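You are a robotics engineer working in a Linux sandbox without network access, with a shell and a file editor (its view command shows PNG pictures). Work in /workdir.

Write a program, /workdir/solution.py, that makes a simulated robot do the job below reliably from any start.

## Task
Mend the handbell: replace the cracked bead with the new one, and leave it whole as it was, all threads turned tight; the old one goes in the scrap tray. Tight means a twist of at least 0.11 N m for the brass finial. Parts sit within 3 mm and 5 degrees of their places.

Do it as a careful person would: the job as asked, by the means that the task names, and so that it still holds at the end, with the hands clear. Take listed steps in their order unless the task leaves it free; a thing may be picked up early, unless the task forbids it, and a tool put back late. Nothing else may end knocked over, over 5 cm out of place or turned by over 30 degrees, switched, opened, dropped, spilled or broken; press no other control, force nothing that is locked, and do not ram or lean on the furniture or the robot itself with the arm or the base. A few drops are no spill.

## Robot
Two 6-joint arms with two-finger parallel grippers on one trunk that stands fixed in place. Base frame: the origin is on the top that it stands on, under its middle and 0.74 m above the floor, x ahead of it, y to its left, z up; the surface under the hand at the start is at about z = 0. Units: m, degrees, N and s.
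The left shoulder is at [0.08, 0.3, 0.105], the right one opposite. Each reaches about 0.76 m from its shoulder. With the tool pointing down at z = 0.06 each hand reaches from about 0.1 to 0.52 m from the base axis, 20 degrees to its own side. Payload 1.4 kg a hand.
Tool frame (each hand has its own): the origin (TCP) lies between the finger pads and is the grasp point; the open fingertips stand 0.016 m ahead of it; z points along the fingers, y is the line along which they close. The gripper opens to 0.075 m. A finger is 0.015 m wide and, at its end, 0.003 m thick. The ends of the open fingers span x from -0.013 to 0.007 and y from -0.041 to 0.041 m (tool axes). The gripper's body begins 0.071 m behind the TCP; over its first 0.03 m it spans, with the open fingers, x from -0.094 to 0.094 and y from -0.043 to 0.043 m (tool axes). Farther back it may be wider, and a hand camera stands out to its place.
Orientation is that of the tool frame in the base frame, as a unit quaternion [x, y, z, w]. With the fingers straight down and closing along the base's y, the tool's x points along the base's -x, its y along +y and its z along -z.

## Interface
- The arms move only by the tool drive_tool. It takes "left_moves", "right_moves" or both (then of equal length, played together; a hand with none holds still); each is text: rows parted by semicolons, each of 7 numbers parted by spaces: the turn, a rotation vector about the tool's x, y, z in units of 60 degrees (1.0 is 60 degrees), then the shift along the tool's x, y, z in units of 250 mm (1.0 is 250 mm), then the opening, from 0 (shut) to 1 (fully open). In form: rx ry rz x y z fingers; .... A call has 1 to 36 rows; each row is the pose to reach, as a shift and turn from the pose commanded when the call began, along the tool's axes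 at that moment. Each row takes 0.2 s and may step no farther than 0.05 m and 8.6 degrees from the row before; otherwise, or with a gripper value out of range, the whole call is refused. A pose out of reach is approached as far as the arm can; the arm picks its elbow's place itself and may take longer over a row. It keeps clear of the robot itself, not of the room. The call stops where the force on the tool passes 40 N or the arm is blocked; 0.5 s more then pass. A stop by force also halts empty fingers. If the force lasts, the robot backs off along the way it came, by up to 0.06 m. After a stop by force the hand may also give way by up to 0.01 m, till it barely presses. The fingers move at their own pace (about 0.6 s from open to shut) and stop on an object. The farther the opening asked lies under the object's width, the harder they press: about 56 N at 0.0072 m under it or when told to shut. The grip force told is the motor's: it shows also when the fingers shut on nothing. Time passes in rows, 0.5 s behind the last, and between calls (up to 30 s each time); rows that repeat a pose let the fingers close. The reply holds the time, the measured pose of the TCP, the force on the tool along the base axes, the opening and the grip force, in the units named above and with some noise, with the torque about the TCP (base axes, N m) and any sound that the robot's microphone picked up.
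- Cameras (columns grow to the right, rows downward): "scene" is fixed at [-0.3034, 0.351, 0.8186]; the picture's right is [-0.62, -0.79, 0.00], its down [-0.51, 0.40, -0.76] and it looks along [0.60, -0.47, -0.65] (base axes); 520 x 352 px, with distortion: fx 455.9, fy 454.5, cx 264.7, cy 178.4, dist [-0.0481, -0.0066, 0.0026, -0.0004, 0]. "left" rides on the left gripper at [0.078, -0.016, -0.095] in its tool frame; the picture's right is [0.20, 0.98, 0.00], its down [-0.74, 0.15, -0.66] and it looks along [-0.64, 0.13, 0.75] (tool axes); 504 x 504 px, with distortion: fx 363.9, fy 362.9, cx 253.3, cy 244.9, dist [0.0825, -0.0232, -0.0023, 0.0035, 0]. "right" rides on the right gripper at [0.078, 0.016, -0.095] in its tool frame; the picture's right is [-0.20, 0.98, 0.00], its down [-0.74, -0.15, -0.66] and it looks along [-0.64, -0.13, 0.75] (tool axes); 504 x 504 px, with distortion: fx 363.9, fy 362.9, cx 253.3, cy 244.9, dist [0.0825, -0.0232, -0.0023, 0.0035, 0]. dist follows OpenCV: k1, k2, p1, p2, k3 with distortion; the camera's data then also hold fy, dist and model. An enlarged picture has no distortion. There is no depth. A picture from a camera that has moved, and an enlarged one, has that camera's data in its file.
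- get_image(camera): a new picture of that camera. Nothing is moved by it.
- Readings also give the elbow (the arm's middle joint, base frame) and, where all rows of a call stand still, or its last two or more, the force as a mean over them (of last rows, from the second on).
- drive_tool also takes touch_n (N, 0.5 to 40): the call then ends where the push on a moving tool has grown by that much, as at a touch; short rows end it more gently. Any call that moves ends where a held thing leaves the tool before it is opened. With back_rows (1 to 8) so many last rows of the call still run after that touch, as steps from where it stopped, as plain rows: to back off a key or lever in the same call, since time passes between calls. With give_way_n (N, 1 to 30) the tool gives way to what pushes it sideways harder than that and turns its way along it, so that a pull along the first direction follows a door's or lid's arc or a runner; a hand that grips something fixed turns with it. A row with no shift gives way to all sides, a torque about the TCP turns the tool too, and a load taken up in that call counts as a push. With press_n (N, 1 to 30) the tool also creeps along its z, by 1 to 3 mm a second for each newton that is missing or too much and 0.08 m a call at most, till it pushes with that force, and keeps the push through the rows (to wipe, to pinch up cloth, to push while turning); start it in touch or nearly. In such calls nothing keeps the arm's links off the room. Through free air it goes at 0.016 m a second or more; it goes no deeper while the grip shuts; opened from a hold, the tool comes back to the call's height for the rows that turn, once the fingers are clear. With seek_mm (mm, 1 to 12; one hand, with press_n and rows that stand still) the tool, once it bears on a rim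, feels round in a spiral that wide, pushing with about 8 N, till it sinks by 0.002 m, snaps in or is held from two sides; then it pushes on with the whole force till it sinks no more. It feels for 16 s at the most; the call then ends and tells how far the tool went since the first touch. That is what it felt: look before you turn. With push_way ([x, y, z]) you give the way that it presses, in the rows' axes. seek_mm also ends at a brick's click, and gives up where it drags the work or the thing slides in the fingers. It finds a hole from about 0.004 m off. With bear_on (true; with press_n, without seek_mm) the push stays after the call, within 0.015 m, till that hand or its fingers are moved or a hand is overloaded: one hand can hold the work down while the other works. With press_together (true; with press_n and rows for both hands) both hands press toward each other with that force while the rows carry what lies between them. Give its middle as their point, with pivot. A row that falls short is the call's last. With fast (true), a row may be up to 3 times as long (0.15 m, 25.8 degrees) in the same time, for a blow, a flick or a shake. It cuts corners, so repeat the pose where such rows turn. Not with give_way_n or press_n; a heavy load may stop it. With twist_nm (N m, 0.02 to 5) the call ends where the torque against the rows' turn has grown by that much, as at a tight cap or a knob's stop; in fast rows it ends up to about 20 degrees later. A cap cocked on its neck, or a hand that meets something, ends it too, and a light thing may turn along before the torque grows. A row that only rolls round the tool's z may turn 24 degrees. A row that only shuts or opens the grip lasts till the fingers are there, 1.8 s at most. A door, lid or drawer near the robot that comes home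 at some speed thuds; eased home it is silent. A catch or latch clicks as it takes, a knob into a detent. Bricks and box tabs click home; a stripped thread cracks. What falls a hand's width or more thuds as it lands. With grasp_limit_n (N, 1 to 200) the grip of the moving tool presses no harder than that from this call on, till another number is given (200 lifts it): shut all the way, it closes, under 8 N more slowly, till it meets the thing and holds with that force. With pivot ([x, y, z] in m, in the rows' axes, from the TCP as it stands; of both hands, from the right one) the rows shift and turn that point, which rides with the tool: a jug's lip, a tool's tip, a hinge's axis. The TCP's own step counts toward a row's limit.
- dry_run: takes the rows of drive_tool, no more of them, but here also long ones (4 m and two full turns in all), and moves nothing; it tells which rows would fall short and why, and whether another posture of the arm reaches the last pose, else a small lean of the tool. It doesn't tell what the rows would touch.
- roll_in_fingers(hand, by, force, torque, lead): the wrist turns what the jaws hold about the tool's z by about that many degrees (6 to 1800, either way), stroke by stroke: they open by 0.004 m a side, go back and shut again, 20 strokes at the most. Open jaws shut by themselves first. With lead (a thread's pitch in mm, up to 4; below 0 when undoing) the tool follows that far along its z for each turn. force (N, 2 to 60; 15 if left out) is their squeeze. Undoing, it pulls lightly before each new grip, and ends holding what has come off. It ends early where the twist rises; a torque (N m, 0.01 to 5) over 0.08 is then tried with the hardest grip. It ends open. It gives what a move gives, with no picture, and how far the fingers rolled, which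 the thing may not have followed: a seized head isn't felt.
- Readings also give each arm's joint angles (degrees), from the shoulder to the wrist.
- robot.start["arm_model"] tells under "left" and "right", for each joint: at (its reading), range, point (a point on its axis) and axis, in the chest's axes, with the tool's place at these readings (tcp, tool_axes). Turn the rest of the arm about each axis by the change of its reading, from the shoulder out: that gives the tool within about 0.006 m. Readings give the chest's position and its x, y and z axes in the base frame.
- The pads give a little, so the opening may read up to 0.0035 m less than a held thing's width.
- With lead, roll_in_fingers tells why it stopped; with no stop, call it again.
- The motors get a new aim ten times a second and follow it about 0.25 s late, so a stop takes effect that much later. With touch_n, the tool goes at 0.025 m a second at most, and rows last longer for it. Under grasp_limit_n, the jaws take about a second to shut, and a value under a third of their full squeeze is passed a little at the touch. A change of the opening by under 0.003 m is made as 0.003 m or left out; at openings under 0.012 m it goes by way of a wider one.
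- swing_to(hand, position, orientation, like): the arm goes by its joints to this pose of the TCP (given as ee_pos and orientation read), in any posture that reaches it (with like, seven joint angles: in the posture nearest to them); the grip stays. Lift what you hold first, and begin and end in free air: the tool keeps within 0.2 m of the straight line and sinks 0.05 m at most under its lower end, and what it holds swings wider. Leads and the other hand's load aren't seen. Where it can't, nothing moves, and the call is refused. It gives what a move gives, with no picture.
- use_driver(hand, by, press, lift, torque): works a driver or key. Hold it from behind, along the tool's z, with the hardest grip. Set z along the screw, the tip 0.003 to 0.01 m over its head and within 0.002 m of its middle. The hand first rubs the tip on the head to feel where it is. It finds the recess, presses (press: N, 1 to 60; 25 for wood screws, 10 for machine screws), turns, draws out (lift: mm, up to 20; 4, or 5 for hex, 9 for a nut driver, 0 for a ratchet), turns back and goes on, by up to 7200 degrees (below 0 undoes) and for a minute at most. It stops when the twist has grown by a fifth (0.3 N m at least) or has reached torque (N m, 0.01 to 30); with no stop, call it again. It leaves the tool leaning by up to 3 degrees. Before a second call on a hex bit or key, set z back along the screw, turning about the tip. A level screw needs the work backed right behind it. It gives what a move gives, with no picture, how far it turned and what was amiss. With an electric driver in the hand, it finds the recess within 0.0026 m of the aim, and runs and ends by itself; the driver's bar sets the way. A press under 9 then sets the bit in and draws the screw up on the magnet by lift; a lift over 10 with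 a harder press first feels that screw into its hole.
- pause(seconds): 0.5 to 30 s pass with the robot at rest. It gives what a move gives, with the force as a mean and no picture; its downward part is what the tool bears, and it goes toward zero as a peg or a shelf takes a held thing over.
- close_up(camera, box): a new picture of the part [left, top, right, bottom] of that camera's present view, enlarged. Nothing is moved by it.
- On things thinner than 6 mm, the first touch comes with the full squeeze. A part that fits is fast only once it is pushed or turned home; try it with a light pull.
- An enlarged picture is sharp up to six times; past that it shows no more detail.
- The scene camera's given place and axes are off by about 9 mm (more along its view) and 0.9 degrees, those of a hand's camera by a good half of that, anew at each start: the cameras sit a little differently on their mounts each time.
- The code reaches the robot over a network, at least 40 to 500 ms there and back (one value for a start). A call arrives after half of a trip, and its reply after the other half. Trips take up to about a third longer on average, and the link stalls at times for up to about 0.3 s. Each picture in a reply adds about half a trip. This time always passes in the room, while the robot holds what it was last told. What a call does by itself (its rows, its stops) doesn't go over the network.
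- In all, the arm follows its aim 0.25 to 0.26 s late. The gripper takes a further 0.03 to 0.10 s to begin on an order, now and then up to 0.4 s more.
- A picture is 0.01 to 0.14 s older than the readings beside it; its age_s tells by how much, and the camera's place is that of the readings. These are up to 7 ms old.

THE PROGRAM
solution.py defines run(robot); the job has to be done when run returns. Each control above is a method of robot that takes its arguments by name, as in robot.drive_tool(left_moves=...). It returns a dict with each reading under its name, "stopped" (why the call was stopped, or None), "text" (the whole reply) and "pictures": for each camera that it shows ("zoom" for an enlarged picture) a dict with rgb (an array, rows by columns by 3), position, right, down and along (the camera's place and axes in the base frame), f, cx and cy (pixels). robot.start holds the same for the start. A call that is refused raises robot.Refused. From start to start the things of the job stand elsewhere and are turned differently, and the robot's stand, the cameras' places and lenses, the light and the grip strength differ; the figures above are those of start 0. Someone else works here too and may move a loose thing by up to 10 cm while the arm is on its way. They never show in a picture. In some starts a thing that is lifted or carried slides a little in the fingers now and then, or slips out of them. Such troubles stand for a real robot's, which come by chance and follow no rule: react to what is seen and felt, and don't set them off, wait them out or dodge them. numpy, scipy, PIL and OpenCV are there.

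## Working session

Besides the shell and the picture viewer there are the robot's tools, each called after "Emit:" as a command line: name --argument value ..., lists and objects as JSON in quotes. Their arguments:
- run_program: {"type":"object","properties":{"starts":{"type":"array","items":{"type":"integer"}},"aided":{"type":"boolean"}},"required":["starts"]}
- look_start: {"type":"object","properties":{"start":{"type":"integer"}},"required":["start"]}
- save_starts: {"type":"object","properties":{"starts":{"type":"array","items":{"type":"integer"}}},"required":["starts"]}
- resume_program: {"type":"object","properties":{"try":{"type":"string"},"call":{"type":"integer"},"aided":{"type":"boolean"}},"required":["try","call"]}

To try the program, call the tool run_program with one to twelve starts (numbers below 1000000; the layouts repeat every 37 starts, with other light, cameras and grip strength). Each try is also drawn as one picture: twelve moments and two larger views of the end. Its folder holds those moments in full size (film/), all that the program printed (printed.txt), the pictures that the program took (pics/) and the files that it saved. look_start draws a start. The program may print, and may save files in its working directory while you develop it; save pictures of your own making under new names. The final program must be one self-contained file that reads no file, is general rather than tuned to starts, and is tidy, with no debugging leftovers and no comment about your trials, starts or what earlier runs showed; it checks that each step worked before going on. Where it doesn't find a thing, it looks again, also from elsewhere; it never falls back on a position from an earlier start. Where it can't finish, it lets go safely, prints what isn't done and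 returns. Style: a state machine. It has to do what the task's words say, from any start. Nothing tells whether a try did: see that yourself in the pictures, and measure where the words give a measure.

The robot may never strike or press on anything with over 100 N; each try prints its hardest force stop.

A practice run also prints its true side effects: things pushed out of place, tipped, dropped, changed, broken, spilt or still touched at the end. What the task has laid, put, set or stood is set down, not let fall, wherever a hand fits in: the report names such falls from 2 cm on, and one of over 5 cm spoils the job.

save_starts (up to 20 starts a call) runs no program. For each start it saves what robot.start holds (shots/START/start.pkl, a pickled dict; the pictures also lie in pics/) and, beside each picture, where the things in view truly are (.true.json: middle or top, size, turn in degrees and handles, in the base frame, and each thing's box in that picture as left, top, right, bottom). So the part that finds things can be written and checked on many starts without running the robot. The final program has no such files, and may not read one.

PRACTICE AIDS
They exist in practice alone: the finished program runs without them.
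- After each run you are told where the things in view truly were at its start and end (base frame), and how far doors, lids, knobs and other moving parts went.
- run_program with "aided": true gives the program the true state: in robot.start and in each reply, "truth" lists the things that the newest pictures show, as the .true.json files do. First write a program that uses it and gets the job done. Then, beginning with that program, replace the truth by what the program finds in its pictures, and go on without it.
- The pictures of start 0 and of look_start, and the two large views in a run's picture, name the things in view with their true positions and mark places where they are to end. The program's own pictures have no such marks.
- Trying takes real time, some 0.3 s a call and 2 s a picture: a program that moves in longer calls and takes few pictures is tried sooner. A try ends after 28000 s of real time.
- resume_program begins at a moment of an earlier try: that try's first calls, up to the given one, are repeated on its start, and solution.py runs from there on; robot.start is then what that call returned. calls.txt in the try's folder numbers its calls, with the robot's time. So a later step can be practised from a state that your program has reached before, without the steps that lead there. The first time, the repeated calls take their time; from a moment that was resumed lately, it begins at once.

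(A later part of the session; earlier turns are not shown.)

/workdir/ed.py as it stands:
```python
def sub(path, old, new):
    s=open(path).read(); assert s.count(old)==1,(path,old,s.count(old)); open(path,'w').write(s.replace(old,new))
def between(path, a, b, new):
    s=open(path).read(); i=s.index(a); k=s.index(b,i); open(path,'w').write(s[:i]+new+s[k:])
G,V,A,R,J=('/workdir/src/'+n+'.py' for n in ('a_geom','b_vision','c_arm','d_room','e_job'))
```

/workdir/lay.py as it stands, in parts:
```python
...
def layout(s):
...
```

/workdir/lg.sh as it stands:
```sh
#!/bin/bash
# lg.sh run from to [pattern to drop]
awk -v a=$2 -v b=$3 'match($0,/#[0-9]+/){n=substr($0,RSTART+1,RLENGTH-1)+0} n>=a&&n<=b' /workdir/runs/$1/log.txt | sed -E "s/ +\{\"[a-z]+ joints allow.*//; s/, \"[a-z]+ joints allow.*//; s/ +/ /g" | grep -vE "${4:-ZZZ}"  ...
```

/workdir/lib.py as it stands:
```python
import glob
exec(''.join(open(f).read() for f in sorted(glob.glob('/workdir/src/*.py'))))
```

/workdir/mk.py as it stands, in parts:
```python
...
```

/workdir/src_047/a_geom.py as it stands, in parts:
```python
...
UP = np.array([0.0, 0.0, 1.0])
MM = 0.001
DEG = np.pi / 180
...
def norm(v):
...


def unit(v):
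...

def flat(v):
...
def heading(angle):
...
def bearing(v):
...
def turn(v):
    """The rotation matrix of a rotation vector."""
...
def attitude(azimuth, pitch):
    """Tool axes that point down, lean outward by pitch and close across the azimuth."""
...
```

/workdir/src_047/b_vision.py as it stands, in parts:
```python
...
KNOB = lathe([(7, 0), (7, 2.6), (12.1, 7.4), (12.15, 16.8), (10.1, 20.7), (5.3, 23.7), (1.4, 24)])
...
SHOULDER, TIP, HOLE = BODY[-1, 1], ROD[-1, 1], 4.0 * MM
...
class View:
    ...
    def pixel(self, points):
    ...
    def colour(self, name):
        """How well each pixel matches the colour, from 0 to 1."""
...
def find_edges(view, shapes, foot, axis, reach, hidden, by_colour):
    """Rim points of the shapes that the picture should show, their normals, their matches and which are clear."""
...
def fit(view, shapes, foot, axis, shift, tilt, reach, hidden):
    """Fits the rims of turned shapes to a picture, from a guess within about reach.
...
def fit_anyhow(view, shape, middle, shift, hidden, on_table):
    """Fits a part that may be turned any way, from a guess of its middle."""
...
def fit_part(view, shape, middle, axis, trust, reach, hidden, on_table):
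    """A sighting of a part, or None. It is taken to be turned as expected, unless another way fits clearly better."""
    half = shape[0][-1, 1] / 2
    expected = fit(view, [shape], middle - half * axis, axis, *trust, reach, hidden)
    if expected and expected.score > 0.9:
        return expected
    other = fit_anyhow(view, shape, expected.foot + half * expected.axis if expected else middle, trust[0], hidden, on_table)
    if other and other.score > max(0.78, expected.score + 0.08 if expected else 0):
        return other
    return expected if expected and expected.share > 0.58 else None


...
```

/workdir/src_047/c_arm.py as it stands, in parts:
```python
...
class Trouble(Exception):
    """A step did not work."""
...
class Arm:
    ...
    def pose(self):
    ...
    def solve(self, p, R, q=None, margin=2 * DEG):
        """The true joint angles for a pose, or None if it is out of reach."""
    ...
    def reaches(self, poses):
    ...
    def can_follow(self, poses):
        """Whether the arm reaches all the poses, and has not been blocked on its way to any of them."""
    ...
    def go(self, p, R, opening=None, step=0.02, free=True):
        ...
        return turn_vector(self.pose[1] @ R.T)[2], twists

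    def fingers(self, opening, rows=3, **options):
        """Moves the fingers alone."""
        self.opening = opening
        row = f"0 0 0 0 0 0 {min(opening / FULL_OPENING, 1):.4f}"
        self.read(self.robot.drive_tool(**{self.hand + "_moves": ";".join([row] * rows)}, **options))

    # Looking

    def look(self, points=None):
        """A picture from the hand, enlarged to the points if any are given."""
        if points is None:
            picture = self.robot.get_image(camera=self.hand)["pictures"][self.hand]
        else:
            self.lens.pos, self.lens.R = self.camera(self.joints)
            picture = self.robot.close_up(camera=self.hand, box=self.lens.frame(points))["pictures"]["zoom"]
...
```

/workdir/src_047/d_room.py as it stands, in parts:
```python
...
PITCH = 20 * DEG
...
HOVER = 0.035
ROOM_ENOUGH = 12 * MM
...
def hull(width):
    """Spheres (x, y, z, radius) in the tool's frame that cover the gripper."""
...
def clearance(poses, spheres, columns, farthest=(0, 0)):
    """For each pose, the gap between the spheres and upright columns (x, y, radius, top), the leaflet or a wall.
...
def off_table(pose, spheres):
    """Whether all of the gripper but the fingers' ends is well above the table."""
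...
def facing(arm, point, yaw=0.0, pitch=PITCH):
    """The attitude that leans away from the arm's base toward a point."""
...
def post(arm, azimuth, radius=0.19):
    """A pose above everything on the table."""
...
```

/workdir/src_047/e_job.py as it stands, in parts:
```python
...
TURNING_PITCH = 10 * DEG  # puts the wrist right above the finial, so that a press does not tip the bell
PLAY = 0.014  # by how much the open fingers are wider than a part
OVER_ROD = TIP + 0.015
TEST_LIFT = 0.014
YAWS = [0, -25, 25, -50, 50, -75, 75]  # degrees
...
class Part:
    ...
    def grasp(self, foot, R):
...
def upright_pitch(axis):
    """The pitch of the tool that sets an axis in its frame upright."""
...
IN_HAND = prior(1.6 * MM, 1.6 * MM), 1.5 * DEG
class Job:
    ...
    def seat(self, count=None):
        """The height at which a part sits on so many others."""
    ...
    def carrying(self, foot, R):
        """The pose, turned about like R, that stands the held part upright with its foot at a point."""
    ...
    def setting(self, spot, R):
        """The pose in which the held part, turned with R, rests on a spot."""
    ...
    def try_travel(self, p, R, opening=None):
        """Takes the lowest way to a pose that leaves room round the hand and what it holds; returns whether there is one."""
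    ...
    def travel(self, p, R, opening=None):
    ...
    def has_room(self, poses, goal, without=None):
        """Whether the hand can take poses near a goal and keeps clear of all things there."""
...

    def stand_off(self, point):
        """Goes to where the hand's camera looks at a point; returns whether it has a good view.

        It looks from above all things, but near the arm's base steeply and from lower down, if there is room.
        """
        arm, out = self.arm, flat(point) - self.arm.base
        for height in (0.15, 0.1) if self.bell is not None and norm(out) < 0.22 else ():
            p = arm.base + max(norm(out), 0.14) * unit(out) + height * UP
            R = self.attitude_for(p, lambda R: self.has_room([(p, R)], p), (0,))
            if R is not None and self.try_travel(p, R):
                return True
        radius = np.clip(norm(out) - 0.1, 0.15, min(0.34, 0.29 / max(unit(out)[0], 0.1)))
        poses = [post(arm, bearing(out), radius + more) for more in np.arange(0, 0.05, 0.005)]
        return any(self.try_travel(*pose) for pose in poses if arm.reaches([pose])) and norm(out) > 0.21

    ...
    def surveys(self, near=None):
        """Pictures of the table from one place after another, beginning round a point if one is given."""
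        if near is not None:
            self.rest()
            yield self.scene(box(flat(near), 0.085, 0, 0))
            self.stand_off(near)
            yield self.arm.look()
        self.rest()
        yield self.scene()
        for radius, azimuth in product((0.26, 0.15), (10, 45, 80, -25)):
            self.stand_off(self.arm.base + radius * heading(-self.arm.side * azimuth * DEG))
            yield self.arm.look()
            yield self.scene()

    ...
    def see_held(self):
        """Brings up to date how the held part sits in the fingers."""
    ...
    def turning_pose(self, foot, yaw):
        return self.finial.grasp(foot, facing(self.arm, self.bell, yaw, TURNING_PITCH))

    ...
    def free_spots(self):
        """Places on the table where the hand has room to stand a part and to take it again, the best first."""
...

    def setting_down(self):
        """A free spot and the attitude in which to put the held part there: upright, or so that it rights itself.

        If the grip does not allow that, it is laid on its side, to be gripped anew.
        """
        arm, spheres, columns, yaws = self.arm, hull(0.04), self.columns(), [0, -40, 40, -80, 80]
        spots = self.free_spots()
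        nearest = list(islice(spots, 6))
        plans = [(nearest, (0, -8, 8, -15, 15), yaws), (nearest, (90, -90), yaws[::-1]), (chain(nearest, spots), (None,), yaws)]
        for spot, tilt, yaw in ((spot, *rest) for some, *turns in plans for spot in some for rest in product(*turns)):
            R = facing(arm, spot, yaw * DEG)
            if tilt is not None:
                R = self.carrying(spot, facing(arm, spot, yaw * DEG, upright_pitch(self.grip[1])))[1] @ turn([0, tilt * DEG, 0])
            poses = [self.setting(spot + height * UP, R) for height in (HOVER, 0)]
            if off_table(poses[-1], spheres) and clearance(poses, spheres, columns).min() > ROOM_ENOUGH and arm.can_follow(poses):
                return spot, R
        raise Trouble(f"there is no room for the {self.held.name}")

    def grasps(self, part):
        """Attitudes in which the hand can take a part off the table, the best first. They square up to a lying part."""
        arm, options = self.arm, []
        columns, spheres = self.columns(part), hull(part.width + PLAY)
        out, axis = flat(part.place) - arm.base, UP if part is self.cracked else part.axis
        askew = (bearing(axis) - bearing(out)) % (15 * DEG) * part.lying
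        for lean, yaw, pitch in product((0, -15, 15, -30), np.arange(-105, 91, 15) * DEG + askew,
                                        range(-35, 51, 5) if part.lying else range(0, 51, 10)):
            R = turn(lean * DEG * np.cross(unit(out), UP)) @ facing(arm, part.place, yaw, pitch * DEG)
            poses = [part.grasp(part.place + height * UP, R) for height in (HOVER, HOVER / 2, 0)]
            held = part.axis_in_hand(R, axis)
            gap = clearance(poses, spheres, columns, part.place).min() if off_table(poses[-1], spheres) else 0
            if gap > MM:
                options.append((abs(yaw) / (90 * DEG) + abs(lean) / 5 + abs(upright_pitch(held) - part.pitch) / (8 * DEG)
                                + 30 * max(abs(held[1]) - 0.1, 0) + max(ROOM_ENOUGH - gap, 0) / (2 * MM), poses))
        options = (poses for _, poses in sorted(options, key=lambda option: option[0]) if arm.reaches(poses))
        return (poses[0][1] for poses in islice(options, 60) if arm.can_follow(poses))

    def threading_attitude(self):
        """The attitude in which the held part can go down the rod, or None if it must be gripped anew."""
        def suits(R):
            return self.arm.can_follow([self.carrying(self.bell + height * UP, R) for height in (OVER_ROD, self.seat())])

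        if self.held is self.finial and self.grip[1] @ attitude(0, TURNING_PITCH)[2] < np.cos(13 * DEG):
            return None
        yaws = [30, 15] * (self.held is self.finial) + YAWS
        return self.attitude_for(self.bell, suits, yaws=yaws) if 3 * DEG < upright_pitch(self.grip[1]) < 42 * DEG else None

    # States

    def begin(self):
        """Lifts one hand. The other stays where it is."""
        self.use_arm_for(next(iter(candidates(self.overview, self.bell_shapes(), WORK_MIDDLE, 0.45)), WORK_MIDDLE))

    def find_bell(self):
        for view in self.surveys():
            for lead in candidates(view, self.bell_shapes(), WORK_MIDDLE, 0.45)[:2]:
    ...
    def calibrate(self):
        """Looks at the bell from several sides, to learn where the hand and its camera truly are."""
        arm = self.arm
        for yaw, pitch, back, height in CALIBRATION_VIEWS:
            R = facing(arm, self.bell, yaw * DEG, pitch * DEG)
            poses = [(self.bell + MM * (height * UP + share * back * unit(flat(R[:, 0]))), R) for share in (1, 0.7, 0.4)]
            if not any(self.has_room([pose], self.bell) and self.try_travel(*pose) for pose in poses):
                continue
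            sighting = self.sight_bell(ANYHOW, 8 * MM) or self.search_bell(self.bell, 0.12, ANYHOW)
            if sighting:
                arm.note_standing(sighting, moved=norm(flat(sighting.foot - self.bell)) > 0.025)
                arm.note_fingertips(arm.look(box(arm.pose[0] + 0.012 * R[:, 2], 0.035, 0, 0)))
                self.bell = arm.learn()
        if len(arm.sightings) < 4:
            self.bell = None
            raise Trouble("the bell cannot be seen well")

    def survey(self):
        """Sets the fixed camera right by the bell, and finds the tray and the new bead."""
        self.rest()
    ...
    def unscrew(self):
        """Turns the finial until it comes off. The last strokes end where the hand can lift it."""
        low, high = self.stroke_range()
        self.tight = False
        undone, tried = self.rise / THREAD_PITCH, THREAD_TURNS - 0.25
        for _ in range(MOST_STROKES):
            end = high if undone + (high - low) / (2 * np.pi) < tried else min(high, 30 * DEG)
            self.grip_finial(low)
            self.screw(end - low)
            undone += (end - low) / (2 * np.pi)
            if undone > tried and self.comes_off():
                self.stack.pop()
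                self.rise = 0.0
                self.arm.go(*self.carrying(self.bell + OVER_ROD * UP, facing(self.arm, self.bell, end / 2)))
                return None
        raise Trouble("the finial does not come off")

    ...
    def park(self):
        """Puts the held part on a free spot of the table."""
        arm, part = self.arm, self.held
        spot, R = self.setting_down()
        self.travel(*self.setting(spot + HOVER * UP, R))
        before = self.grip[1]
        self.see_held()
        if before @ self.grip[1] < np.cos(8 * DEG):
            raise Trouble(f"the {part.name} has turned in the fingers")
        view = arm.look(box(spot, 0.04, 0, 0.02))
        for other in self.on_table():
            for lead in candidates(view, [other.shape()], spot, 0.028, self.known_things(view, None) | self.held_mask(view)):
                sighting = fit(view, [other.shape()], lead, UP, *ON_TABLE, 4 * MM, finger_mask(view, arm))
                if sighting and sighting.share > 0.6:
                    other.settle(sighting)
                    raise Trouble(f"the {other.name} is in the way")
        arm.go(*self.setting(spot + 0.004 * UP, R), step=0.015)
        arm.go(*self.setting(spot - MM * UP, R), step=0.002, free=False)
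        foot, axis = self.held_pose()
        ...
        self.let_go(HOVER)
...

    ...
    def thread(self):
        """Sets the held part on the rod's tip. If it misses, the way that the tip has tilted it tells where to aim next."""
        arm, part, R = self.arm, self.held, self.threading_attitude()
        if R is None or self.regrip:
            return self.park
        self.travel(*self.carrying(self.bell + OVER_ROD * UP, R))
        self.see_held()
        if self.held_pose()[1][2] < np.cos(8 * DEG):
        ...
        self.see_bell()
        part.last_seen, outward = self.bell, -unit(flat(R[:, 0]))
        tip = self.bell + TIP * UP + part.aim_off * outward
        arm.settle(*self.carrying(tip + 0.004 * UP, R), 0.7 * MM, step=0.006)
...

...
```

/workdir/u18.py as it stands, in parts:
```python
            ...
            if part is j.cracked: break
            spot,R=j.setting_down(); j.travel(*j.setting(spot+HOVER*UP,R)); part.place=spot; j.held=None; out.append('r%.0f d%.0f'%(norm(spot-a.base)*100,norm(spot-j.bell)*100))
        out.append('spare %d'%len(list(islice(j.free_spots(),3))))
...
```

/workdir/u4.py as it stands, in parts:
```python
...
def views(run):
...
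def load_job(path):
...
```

View /workdir/v/m.png

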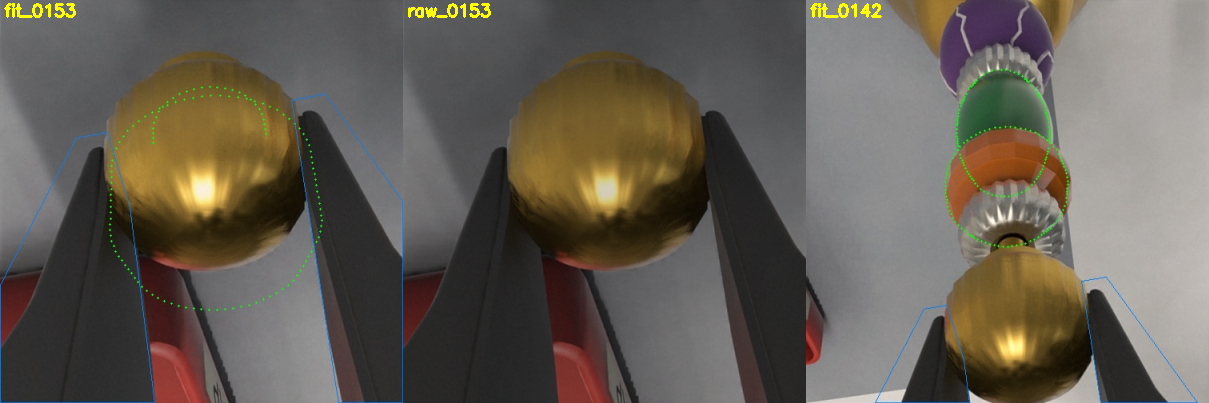

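```bash
cd /workdir && cat > e48.py <<'E'
from ed import *
sub(V,'''    if other and other.score > max(0.78''','''    if other and not (expected and expected.score > 0.78):
        again = fit(view, [shape], other.foot + half * (other.axis - axis), axis, *trust, 2.5 * MM, hidden)
        expected = max(filter(None, [expected, again]), key=lambda sighting: sighting.score, default=None)
    if other and other.score > max(0.78''')
between(J,'    def stand_off(self, point):','    # Looking','''    def bell_hides(self, point, p, R):
        """Whether the bell stands between a point of the table and the camera of a hand in a pose."""
        if self.bell is None:
            return False
        line = np.linspace(flat(point) + 0.012 * UP, p + R @ self.arm.mount[0], 50) - self.bell
        return (np.hypot(line[:, 0], line[:, 1]) < np.interp(line[:, 2], [0, SHOULDER, TIP + 0.02], [0.045, 0.028, 0.025], right=0)).any()

    def stand_off(self, point):
        """Goes to where the hand's camera looks at a point; returns whether it has a good view.

        It looks outward from above all things, but steeply near the arm's base and from a side behind the bell.
        """
        arm, out, special = self.arm, flat(point) - self.arm.base, []
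        radius = np.clip(norm(out) - 0.1, 0.15, min(0.34, 0.29 / max(unit(out)[0], 0.1)))
        posts = [post(arm, bearing(out), radius + more) for more in np.arange(0, 0.05, 0.005)]
        if self.bell is not None and norm(out) < 0.22:
            special = [(arm.base + max(norm(out), 0.14) * unit(out) + height * UP, facing(arm, point, yaw * DEG, 0))
                       for height in (0.15, 0.1) for yaw in YAWS]
        elif self.bell_hides(point, *posts[0]):
            attitudes = [facing(arm, point, yaw * DEG, 17 * DEG) for yaw in (35, -35, 60, -60)]
            special = [(flat(point) + back * unit(flat(R[:, 0])) + 0.205 * UP, R) for back in (0.06, 0.11) for R in attitudes]
        if any(not self.bell_hides(point, *pose) and self.has_room([pose], self.bell) and self.try_travel(*pose) for pose in special):
            return True
        return any(self.try_travel(*pose) for pose in posts if arm.reaches([pose])) and not special

''')
sub(J,'''        for radius, azimuth in product((0.26, 0.15), (10, 45, 80, -25)):
            self.stand_off(self.arm.base + radius * heading(-self.arm.side * azimuth * DEG))
            yield self.arm.look()
''','''        base, side = self.arm.base, self.arm.side
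        points = [base + radius * heading(-side * azimuth * DEG) for radius in (0.26, 0.15) for azimuth in (10, 45, 80, -25)]
        for point in points if self.bell is None else points[:4] + [self.bell + 0.09 * unit(self.bell - base)] + points[4:]:
            self.stand_off(point)
            yield self.arm.look()
''')
between(J,'    def setting_down(self):','    def grasps(','''    def settings_down(self):
        """Free spots and attitudes in which to put the held part there: upright, or so that it rights itself.

        If the grip does not allow that, it is laid on its side, to be gripped anew.
        """
        arm, spheres, columns, yaws = self.arm, hull(0.04), self.columns(), [0, -40, 40, -80, 80]
        spots = self.free_spots()
        nearest = list(islice(spots, 6))
        plans = [(nearest, (0, -8, 8, -15, 15), yaws), (nearest, (90, -90), yaws[::-1]), (chain(nearest, spots), (None,), yaws)]
        for spot, tilt, yaw in ((spot, *rest) for some, *turns in plans for spot in some for rest in product(*turns)):
            R = facing(arm, spot, yaw * DEG)
            if tilt is not None:
                R = self.carrying(spot, facing(arm, spot, yaw * DEG, upright_pitch(self.grip[1])))[1] @ turn([0, tilt * DEG, 0])
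            poses = [self.setting(spot + height * UP, R) for height in (HOVER, 0)]
            if off_table(poses[-1], spheres) and clearance(poses, spheres, columns).min() > ROOM_ENOUGH and arm.can_follow(poses):
                yield spot, R

''')
sub(J,'''        spot, R = self.setting_down()
        self.travel(*self.setting(spot + HOVER * UP, R))
''','''        for spot, R in self.settings_down():
            if self.try_travel(*self.setting(spot + HOVER * UP, R)):
                break
        else:
            raise Trouble(f"there is no room for the {part.name}")
''')
sub(J,'''        for lean, yaw, pitch in product((0, -15, 15, -30), np.arange(-105, 91, 15) * DEG + askew,
                                        range(-35, 51, 5) if part.lying else range(0, 51, 10)):
            R = turn(lean * DEG * np.cross(unit(out), UP)) @ facing(arm, part.place, yaw, pitch * DEG)''','''        pitches = np.radians(range(-35, 51, 5) if part.lying else [0, 10, 20, 30, 40, 50, part.pitch / DEG])
        for lean, yaw, pitch in product((0, -15, 15, -30), np.arange(-105, 91, 15) * DEG + askew, np.unique(pitches.round(3))):
            R = turn(lean * DEG * np.cross(unit(out), UP)) @ facing(arm, part.place, yaw, pitch)''')
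between(J,'    def threading_attitude(self):','    # States','''    def threading_pose(self):
        """The pose over the rod from which the held part can go down it, or None if it must be gripped anew."""
        finial, axis = self.held is self.finial, self.grip[1]
        if not 3 * DEG < upright_pitch(axis) < 42 * DEG or finial and axis @ attitude(0, self.finial.pitch)[2] < np.cos(13 * DEG):
            return None
        ways = ([self.carrying(self.bell + height * UP, facing(self.arm, self.bell, yaw * DEG)) for height in (top, self.seat())]
                for top in (OVER_ROD, JUST_OVER_ROD) for yaw in [30, 15] * finial + YAWS)
        return next((poses[0] for poses in ways if self.arm.can_follow(poses)), None)

''')
sub(J,'''        arm, part, R = self.arm, self.held, self.threading_attitude()
        if R is None or self.regrip:
            return self.park
        self.travel(*self.carrying(self.bell + OVER_ROD * UP, R))
''','''        arm, part, pose = self.arm, self.held, self.threading_pose()
        if pose is None or self.regrip:
            return self.park
        self.travel(*pose)
''')
sub(J,'''        part.last_seen, outward = self.bell, -unit(flat(R[:, 0]))
''','''        part.last_seen, R = self.bell, pose[1]
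        outward = -unit(flat(R[:, 0]))
''')
sub(J,'OVER_ROD = TIP + 0.015\n','OVER_ROD, JUST_OVER_ROD = TIP + 0.015, TIP + 0.009\n')
sub(J,'facing(self.arm, self.bell, yaw, TURNING_PITCH))','facing(self.arm, self.bell, yaw, self.finial.pitch))')
sub(J,'''            raise Trouble("the bell cannot be seen well")
''','''            raise Trouble("the bell cannot be seen well")
        while self.finial.pitch < PITCH and arm.solve(*self.turning_pose(self.bell + JUST_OVER_ROD * UP, 0)) is None:
            self.finial.pitch += DEG
''')
sub(J,'''                self.arm.go(*self.carrying(self.bell + OVER_ROD * UP, facing(self.arm, self.bell, end / 2)))''',
'''                self.arm.go(*self.finial.grasp(self.bell + OVER_ROD * UP, facing(self.arm, self.bell, end / 2, self.finial.pitch + 3 * DEG)))''')
E
python e48.py && sed -i 's/spot,R=j.setting_down()/spot,R=next(j.settings_down())/' u18.py && python - <<'E'
from u4 import *
import glob
F=[f for f in views('runs/048_start55') if f['n']==153][0]
a=F['args']; s=fit_part(F['view'],F['shapes'][0],a[0]+0.012*a[1],a[1],IN_HAND,5*MM,F['hidden'],False); print(s.axis,s.score,(s.foot-a[0])*1000)
for ck in sorted(glob.glob('runs/04[5-8]_*/ck_*_survey.pkl')):
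    j=load_job(ck); arm=j.arm
    while j.finial.pitch < PITCH and arm.solve(*j.turning_pose(j.bell + JUST_OVER_ROD * UP, 0)) is None: j.finial.pitch += DEG
    print(ck[5:18],round(j.finial.pitch/DEG),(arm.errors[1:4]/DEG).round(1),end=' | ')
E
```

```text
[-0.00686152 -0.78328883  0.62162008] 0.9764705882352941 [-0.33033767  5.5658912   0.02755818]
045_start14/c 10 [ 0.5 -1.5  0.8] | 045_start24/c 10 [-0.2 -0.2  3.4] | 045_start30/c 10 [ 0.2 -1.2  0.4] | 045_start5/ck 10 [ 0.2 -1.7 -0.6] | 045_start7/ck 10 [ 0.4 -1.7 -0.6] | 045_start9/ck 10 [ 0.5 -1.8 -1.4] | 046_start12/c 10 [-0.2 -1.3  0.7] | 046_start13/c 10 [ 0.4 -1.2  3.1] | 046_start15/c 10 [ 0.9 -2.2  0.4] | 046_start19/c 10 [ 0.3 -1.4  1.8] | 046_start2/ck 10 [ 0.9 -2.1  0.7] | 046_start4/ck 10 [ 0.7 -2.3 -2.9] | 046_start6/ck 10 [ 0.  -1.1  2.6] | 046_start8/ck 10 [ 0.4 -2.5 -2.5] | 048_start53/c 12 [ 0.8 -2.6 -4.4] | 048_start54/c 10 [ 0.4 -2.2 -1.2] | 048_start55/c 10 [ 0.  -1.3  1.5] | 048_start57/c 10 [-0.3 -0.7  0.2] | 048_start58/c 10 [ 0.  -1.   0.3] | 048_start60/c 10 [ 0.4 -1.2  2.9] | 048_start62/c 10 [ 0.5 -1.2  3. ] | 048_start63/c 10 [-0.1 -0.6  2.5] | 048_start70/c 10 [ 0.2 -0.5  2.7] | 048_start72/c 10 [-0.1 -0.8  1. ] | 048_start72/c 10 [-0.1 -0.8  1. ] | 048_start72/c 10 [-0.1 -0.8  1. ] | 048_start72/c 10 [-0.1 -0.8  1. ] | 048_start72/c 10 [-0.1 -0.8  1. ] | 048_start72/c 10 [-0.1 -0.8  1. ] | 048_start72/c 10 [-0.1 -0.8  1. ] | 048_start72/c 10 [-0.1 -0.8  1. ] | 048_start72/c 10 [-0.1 -0.8  1. ] | 048_start72/c 10 [-0.1 -0.8  1. ] | 048_start72/c 10 [-0.1 -0.8  1. ] | 
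```

```bash
cd /workdir && python - <<'E'
from u4 import *
F=[f for f in views('runs/048_start55') if f['n']==153][0]
a=F['args']; v=F['view']; sh=F['shapes'][0]; half=0.012; print(KNOB*1000, a[1])
o=fit_anyhow(v,sh,a[0]+half*a[1],IN_HAND[0],F['hidden'],False); print('other',o.axis,o.score,(o.foot+half*o.axis-a[0]-half*a[1])*1000, 'view dir',unit(a[0]-v.pos))
for r in (1,2.5,4,6):
    s=fit(v,[sh],o.foot+half*(o.axis-a[1]),a[1],*IN_HAND,r*MM,F['hidden']); print(r,s and (s.axis.round(3),s.score,s.matched,((s.foot-a[0])*1000).round(1)))
import lib
im=np.clip(v.colour('gold')*255,0,255).astype('u1'); cv2.imwrite('v/m.png',im)
E
grep -n "HUES" -B1 -A12 src/b_vision.py | sed -n 1,60p
```

```text
[[ 0.    0.  ]
 [ 7.    0.  ]
 [ 7.    2.6 ]
 [12.1   7.4 ]
 [12.15 16.8 ]
 [10.1  20.7 ]
 [ 5.3  23.7 ]
 [ 1.4  24.  ]
 [ 0.   24.  ]] [ 0.00513647 -0.00891304  0.99994709]
other [ 0.80144785 -0.36779065 -0.47160511] 0.7857142857142857 [-0.59883587 -4.03126843 -4.72267559] view dir [ 0.09170512  0.69515985 -0.71298174]
1 (array([ 0.009, -0.001,  1.   ]), np.float64(0.8602150537634409), np.int64(80), array([-0.2, -3.4, -6. ]))
2.5 (array([ 0.009, -0.   ,  1.   ]), np.float64(0.8913043478260869), np.int64(82), array([-0.2, -3.4, -6.1]))
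4 (array([ 0.009, -0.001,  1.   ]), np.float64(0.8709677419354839), np.int64(81), array([-0.2, -3.4, -6.1]))
6 (array([ 0.009, -0.001,  1.   ]), np.float64(0.8804347826086957), np.int64(81), array([-0.2, -3.4, -6.1]))
34-# Hue and its tolerance in degrees, and the least saturation.
35:HUES = {"gold": (43, 12, 0.36), "orange": (21, 12, 0.45), "green": (140, 35, 0.22),
36-        "purple": (272, 28, 0.25), "red": (0, 11, 0.4)}
37-
38-
39-# ---------------------------------------------------------------- seeing
40-
41-def sample(image, pixels):
42-    grid = pixels.reshape(len(pixels), -1, 2).astype("f4")
43-    values = cv2.remap(image, grid, None, cv2.INTER_LINEAR, borderMode=cv2.BORDER_REPLICATE)
44-    return values.reshape(pixels.shape[:-1] + image.shape[2:])
45-
46-
47-def colour_cast(picture):
--
102-            hsv = cv2.cvtColor(cv2.GaussianBlur(self.rgb, (0, 0), 0.7), cv2.COLOR_RGB2HSV)
103:            hue, tolerance, saturation = HUES[name]
104-            off = np.abs((hsv[..., 0] - hue + 180) % 360 - 180)
105-            self.colours[name] = (np.clip((tolerance - off) / 4 + 0.5, 0, 1)
106-                                  * np.clip((hsv[..., 1] - saturation) / 0.16 + 0.5, 0, 1)
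107-                                  * np.clip((hsv[..., 2] - 15) / 10, 0, 1)).astype("f4")
108-        return self.colours[name]
109-
110-    def silhouette(self, shapes, foot, axis):
111-        mask = np.zeros(self.grey.shape, "u1")
112-        angles = np.linspace(0, 2 * np.pi, 40, endpoint=False)
113-        ring = np.c_[np.cos(angles), np.sin(angles)] @ across(axis).T
114-        for outline, _ in shapes:
115-            rings = self.pixel(foot + outline[:, 0, None, None] * ring + outline[:, 1, None, None] * axis)
--
208-            seen &= (sample(hidden, pixels) == 0) & ((sample(covered, pixels + 2 * normals) == 0) | (not outer))
209:        if seen.any() and (colour in HUES or len(shapes) == 1):
210-            found.append([points[seen], pixels[seen], normals[seen], np.full(seen.sum(), outer)])
211-            if by_colour:
212-                found[-1] += colour_edges(view, colour, pixels[seen], normals[seen], max(reach * scale, 3), max(4, MM * scale))
213-    if not found:
214-        return None
215-    points, pixels, normals, outer, *matches = (np.concatenate(column) for column in zip(*found))
216-    offsets, clear = matches or sharp_edges(view, pixels, normals, max(reach * scale, 1.5), max(0.4 * MM * scale, 1.5))
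217-    return points, normals, offsets, clear, outer
218-
219-
220-def spread(point, foot, shift, tilt):
221-    """The covariance of the foot and lean of an upright thing that comes of a shift and of a tilt about a point."""
--
245-    stiffness[:3, :3] = np.linalg.inv(shift)
246:    stages = [(way, True) for way in np.geomspace(reach, 2.5 * MM, int(reach / 0.002))] if shapes[0][1] in HUES else [(reach, False)]
247-    for reach, by_colour in stages + [(min(reach, 2.5 * MM), False), (MM, False), (0.4 * MM, False)]:
248-        edges = find_edges(view, shapes, middle - height * axis, axis, reach, hidden, by_colour)
249-        if edges is None or edges[3].sum() < 8:
250-            return None
251-        points, normals, offsets, clear, outer = edges
252-        lean, arms, pixels = across(axis), points - middle, view.pixel(points)
253-        moves = [np.broadcast_to(e, arms.shape) for e in np.eye(3)] + [np.cross(np.cross(axis, e), arms) for e in lean.T]
254-        J = np.array([((view.pixel(points + 1e-5 * move) - pixels) * normals).sum(1) / 1e-5 for move in moves] + [outer]).T
255-        drift, change = np.r_[middle - guess, -upright @ lean, 0], np.zeros(6)
256-        blur = 2.5 * fine if by_colour else fine
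257-        for k in range(7):
258-            tolerance = max(1.5 * blur, reach * scale * 0.6 ** k)
--
```

```bash
cd /workdir && python - <<'E'
from u4 import *
F=[f for f in views('runs/048_start55') if f['n']==153][0]
a=F['args']; v=F['view']; sh=F['shapes'][0]; half=0.012
s=fit(v,[sh],a[0]+np.array([-0.2,-3.4,-6.1])*MM,a[1],*IN_HAND,2.5*MM,F['hidden']); print(s.score,(s.foot-a[0])*1000)
def draw(v,s,hid):
    im=np.clip(v.rgb[...,::-1]*1.5,0,255).astype('u1').copy()
    pts,n,off,clear,outer=find_edges(v,[sh],s.foot,s.axis,0.4*MM,hid,False)
    for u,o,c in zip(v.pixel(pts),off,clear): cv2.circle(im,tuple(u.round().astype(int).tolist()),1,(0,255,0) if c and abs(o)<3 else (0,0,255),-1)
    return im
ims=[draw(v,s,F['hidden'])]
G=[f for f in views('runs/048_start53') if f['n']==594][0]; a=G['args']
ims.append(draw(G['view'],fit(G['view'],[sh],*a,G['hidden']),G['hidden']))
cv2.imwrite('v/m.png',np.hstack([cv2.resize(i,(500,500)) for i in ims]))
E
grep -h "held finial" runs/04[5-8]*/log.txt | grep -v start53 | awk '{$1=$1};1' | cut -c1-60 | sed -n '1~12p' | head -24; W=150 ./lg.sh 048_start55 112 131 | grep -v dry | tail -8
```

```text
0.978494623655914 [-0.16187214 -2.91456388 -6.54056446]
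held finial [ 1.1 0. 17.4] pitch 11 roll -0 err[1.7 1.2 0.4]
held finial [ 2.9 -0.2 17.9] pitch 11 roll -0 err[ 4.8 3.6 -
held finial [ 2.2 0.1 16.7] pitch 10 roll -0 err[ 0.5 -1.1 0
held finial [ 1.1 -0.1 17.1] pitch 11 roll 0 err[-2.8 -3.1 -
held finial [ 1.9 -0. 18.9] pitch 12 roll -0 err[-8.5 1.7 -1
held finial [ 2.3 -0. 19.9] pitch 10 roll -0 err[24.8 6.7 0.
held finial [ 2.3 -0. 19.7] pitch 11 roll -0 err[25.7 6.2 0.
held finial [ 2.2 -0. 19.5] pitch 10 roll -0 err[25.3 6.6 0.
held finial [ 0.7 0. 19.5] pitch 10 roll -0 err[25.4 6. -0.1
held finial [ 1.5 -0. 18.4] pitch 10 roll -0 err[25.5 6.1 -0
held finial [ 2.7 0. 18.9] pitch 10 roll -0 err[24.8 7. 0.5]
held finial [ 2.5 -0. 18.6] pitch 10 roll 0 err[26.5 7.2 0.7
held finial [ 1.6 -0.1 19.4] pitch 10 roll -0 err[25.8 6.7 0
held finial [ 1.1 -0.1 18.8] pitch 11 roll 0 err[26. 7.1 0.3
held finial [ 2.7 -0.1 18.7] pitch 10 roll 0 err[25. 7.4 0.4
held finial [ 2.5 0.1 19.1] pitch 11 roll -0 err[ 0.2 -3.8 -
held finial [ 1.8 0.1 18.7] pitch 10 roll -0 err[-13.6 3.5 -
 bell [191.9 -30.3 -0.4] err[-5.1 4.7 -0.4] tilt 0 yaw -126.0 finial z 0.162 yaw -22.0
 #127 drive r 3 {'grasp_limit_n': 200} p[199.4 -27. 170.6] w22.8 F[-0.6 -1.5 -0.5] Tz0.05 
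 #128 drive r 19 {'press_n': 14} p[198. -26.5 169.7] w22.8 F[ 0.9 0.9 17.6] Tz-0.07 
 twists 108 0.09 [0.07] grip 55.1
 #129 drive r 21 p[199.8 -26.2 170.9] w44.0 F[ 0.1 -2.3 -2.4] Tz0.03 
 #130 fit goldx8 d[ 0.1 -0.5 -0.5] axis[0. 0.2] n246 share 0.94 0.94
 bell [192.1 -30.8 -0.5] err[-4.9 4.2 -0.5] tilt 0 yaw -126.0 finial z 0.163 yaw 86.0
 #131 drive r 3 {'grasp_limit_n': 200} p[200.1 -26.3 170.9] w22.8 F[-1.2 -0.4 0.4] Tz0.04 
```

View /workdir/v/m.png

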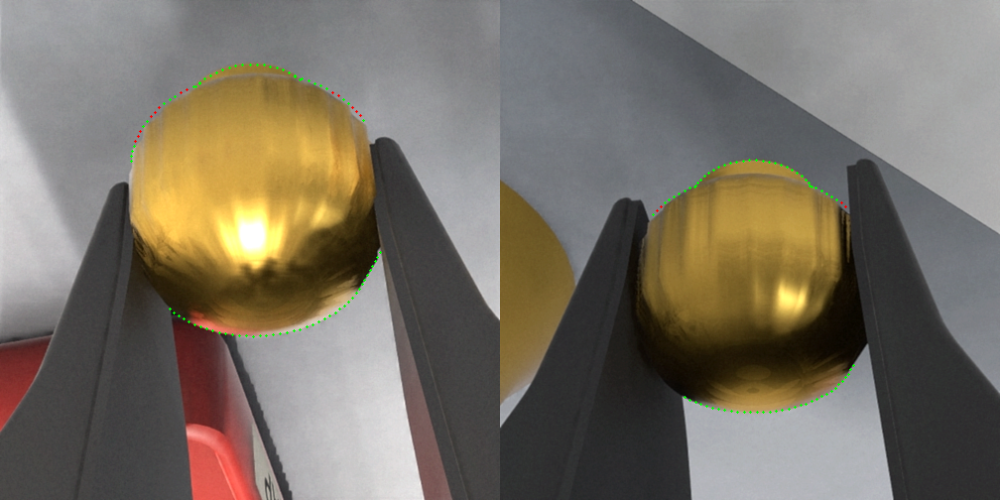

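```bash
cd /workdir && cat > e49.py <<'E'
from ed import *
between(V,'    if other and not (expected and expected.score > 0.78):','    if other and other.score > max(0.78','''    guess = other and other.foot + half * (other.axis - axis)
    for _ in range(2 if other else 0):
        again = fit(view, [shape], guess, axis, *trust, 2.5 * MM, hidden)
        if again and again.score > (expected.score if expected else 0):
            expected, guess = again, again.foot
''')
sub(J,'''                self.arm.go(*self.finial.grasp(self.bell + OVER_ROD * UP, facing(self.arm, self.bell, end / 2, self.finial.pitch + 3 * DEG)))
''','''                self.see_held()
                R = facing(self.arm, self.bell, end / 2, self.finial.pitch + 5 * DEG)
                self.arm.go(self.bell + OVER_ROD * UP - R @ self.grip[0], R)
''')
E
python e49.py; python - <<'E'
from u4 import *
import glob,re
F=[f for f in views('runs/048_start55') if f['n']==153][0]
a=F['args']; s=fit_part(F['view'],F['shapes'][0],a[0]+0.012*a[1],a[1],IN_HAND,5*MM,F['hidden'],False); print(s.axis,s.score,(s.foot-a[0])*1000)
E
grep -c anyhow runs/0{3[5-9],4}*/log.txt | grep -v ":0" | tr '\n' ' '; grep -h -A1 "anyhow" runs/04[2-8]*/log.txt | grep -v "^--" | grep -A1 -E "share 0\.[7-9]|share 1" | cut -c1-130 | head -50
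```

```text
[0.01000428 0.00579387 0.99993317] 0.978494623655914 [-0.16414467 -2.9299519  -6.5258109 ]
runs/041_start27/log.txt:15 runs/042_start0/log.txt:3 runs/042_start27/log.txt:12 runs/042_start28/log.txt:4 runs/042_start31/log.txt:5 runs/042_start32/log.txt:4 runs/043_start27/log.txt:21 runs/045_start14/log.txt:1 runs/045_start24/log.txt:3 runs/045_start30/log.txt:4 runs/045_start5/log.txt:1 runs/045_start7/log.txt:1 runs/045_start9/log.txt:3 runs/046_start12/log.txt:6 runs/046_start13/log.txt:2 runs/046_start15/log.txt:2 runs/046_start19/log.txt:6 runs/046_start2/log.txt:1 runs/046_start4/log.txt:7 runs/046_start6/log.txt:4 runs/046_start8/log.txt:1 runs/048_start53/log.txt:1 runs/048_start55/log.txt:2 runs/048_start57/log.txt:2 runs/048_start58/log.txt:1 runs/048_start60/log.txt:4 runs/048_start62/log.txt:1 runs/048_start63/log.txt:2 runs/048_start70/log.txt:2 runs/048_start72/log.txt:40   #68 anyhow d[-0.4 -0.3  0.7] tilt 4 az 37 share 0.98 0.99
   tray [403.1 106.2   0. ] None bead [ 249.1 -172.5    0.8] [ 241. -168.   12.]
  #252 anyhow d[-0.3 -0.7  0.8] tilt 4 az 61 share 0.86 0.90
   part orange bead [156.8  14.5   0.8]  err[7.8 2.5 0.3] tilt 0 yaw -118.0
  #412 anyhow d[-0.2 -0.3  0.7] tilt 1 az 31 share 0.91 0.94
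   part orange bead [157.4  12.5   0.8]  err[8.4 0.5 0.3] tilt 0 yaw -118.0
  #346 anyhow d[-0.2  0.2  0.1] tilt 87 az -42 share 0.89 0.89
   held cracked bead [ 6.9 -0.4 23.6] pitch 31 roll 1 err[ 3.2 -4.7 -1. ] tilt 10 yaw -89.0
--
  #66 anyhow d[-0.5 -0.2  0.7] tilt 3 az 33 share 1.00 1.00
   tray [408.4 110.5   0. ] [390. 110.  12.] bead [ 322.  -223.9    0.8] [ 304. -221.   12.]
  #213 anyhow d[-0.1 -0.   0. ] tilt 1 az -126 share 0.85 0.83
   held upper silver bead [ 2.2 -0.  17.9] pitch 20 roll 0 err[18.8  6.9  1.6] tilt 0 yaw -46.0
  #220 anyhow d[-0.3 -0.7  0.9] tilt 1 az -136 share 0.96 0.97
   part upper silver bead [124.5 -38.6   1. ]  err[18.5  8.4  1. ] tilt 0 yaw -46.0
  #458 anyhow d[ 0.1 -0.1  0. ] tilt 5 az -135 share 0.89 0.87
   held upper silver bead [-2.1 -0.1 20.7] pitch 19 roll 1 err[18.4  7.6  0.9] tilt 0 yaw -46.0
  #70 anyhow d[-0.2  0.3  0. ] tilt 3 az -50 share 1.00 1.00
   tray [139.  47.   0.] [135.  36.  12.] bead [247.  -24.6   0.1] [243. -25.  12.]
  #369 anyhow d[-1.   1.2  2. ] tilt 37 az 137 share 0.91 0.75
   part new bead [247.  -22.9   0.2]  err[4.  2.1 0.2] tilt 0 yaw -81.0
  #371 anyhow d[-1.2  1.2  1.3] tilt 22 az -30 share 0.92 0.81
   part new bead [247.4 -23.7   0.4]  err[4.4 1.3 0.4] tilt 0 yaw -81.0
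  #373 anyhow d[-1.5  1.1  1.5] tilt 19 az -18 share 0.94 0.83
   part new bead [247.4 -24.3   0.3]  err[4.4 0.7 0.3] tilt 0 yaw -81.0
  #375 anyhow d[-1.5  1.   1.3] tilt 21 az -42 share 0.95 0.88
   part new bead [245.3 -23.9   1.5]  err[2.3 1.1 1.5] tilt 0 yaw -81.0
  #81 anyhow d[-0.3  0.4  0.6] tilt 3 az -53 share 1.00 1.00
   tray [253.5 238.6   0. ] [240. 210.  12.] bead [265.2 -86.5   0.7] [268. -87.  12.]
  #323 anyhow d[-1.   1.6  1.9] tilt 24 az -110 share 0.83 0.68
   part new bead [264.1 -87.7   0.2]  err[-3.9 -0.7  0.2] tilt 0 yaw -77.0
  #325 anyhow d[-0.6  1.7  1.5] tilt 13 az 26 share 0.89 0.80
   part new bead [262.3 -88.    1.6]  err[-5.7 -1.   1.6] tilt 0 yaw -77.0
  #379 anyhow d[-0.5  0.9  0.6] tilt 2 az -41 share 0.98 0.97
   part green bead [142.8 -22.7   1.1]  err[-5.2 -4.7  0.6] tilt 0 yaw -110.0
--
  #375 anyhow d[-1.1  0.1  0.8] tilt 0 az 62 share 0.99 0.99
   part new bead [ 291.9 -216.2    0.5]  err[-1.1  0.8  0.5] tilt 0 yaw -65.0
--
  #97 anyhow d[-0.2 -0.1  0.6] tilt 9 az -94 share 0.91 0.80
   tray [319.   61.2   0. ] [340.  60.  12.] bead [ 182.  -190.9    1.5] [ 201. -191.   12.]
  #97 anyhow d[-1.  -0.1  1.3] tilt 7 az -172 share 0.85 0.74
   tray [339.7   9.4   0. ] [340.  10.  12.] bead [ 182.9 -245.7    0.9] [ 184. -243.   12.]
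  #341 anyhow d[-0.5  0.5  0.5] tilt 1 az 27 share 0.99 0.99
   part new bead [ 180.9 -244.4    0. ]  err[-3.1 -1.4  0. ] tilt 0 yaw -101.0
  #343 anyhow d[-0.6  0.4  0.5] tilt 1 az 44 share 0.99 0.99
   part new bead [ 181.2 -244.3    0.2]  err[-2.8 -1.3  0.2] tilt 0 yaw -101.0
  #345 anyhow d[-1.   0.5  0.9] tilt 2 az 75 share 0.98 0.99
   part new bead [ 181.3 -244.8    0.6]  err[-2.7 -1.8  0.6] tilt 0 yaw -101.0
  #271 anyhow d[ 0.1 -0.2 -0.1] tilt 4 az 86 share 0.84 0.89
```

```bash
cd /workdir && python - <<'E'
from ed import *
between(V,'    guess = other and other.foot','    if other and other.score > max(0.78','''    if other and not (expected and expected.score > 0.78):
        guess = other.foot + half * (other.axis - axis)
        for _ in range(2):
            again = fit(view, [shape], guess, axis, *trust, 2.5 * MM, hidden)
            if again and again.score > (expected.score if expected else 0):
                expected, guess = again, again.foot
''')
E
timeout 300 python u18.py 2 4 35 27 | cut -c1-200; python mk.py; rm -rf runs/0[0-3]*/pics runs/04[0-5]*/pics
```

```text
2 r r33 d10 r19 d10 r37 d11 r34 d9 r19 d12 spare 3 see +0/20 scrap +0/30 +0/20 +0/20 +0/20 +0/20 +0/20 +0/10 3s
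4 r r21 d9 r24 d28 r18 d16 r30 d30 r19 d23 spare 3 see +0/20 scrap +0/30 +15/20 +0/20 +0/20 +0/20 +0/20 +0/10 4s
35 r r22 d9 r21 d9 r24 d15 r28 d21 r24 d21 spare 3 see +0/20 scrap +0/30 -45/20 +0/20 +0/20 +0/20 +0/20 +45/10 4s
27 r r24 d10 r30 d15 r24 d15 r28 d17 r34 d17 spare 3 see +0/20 scrap +0/30 +0/20 +0/20 +0/20 +0/20 +0/20 +0/10 4s
```

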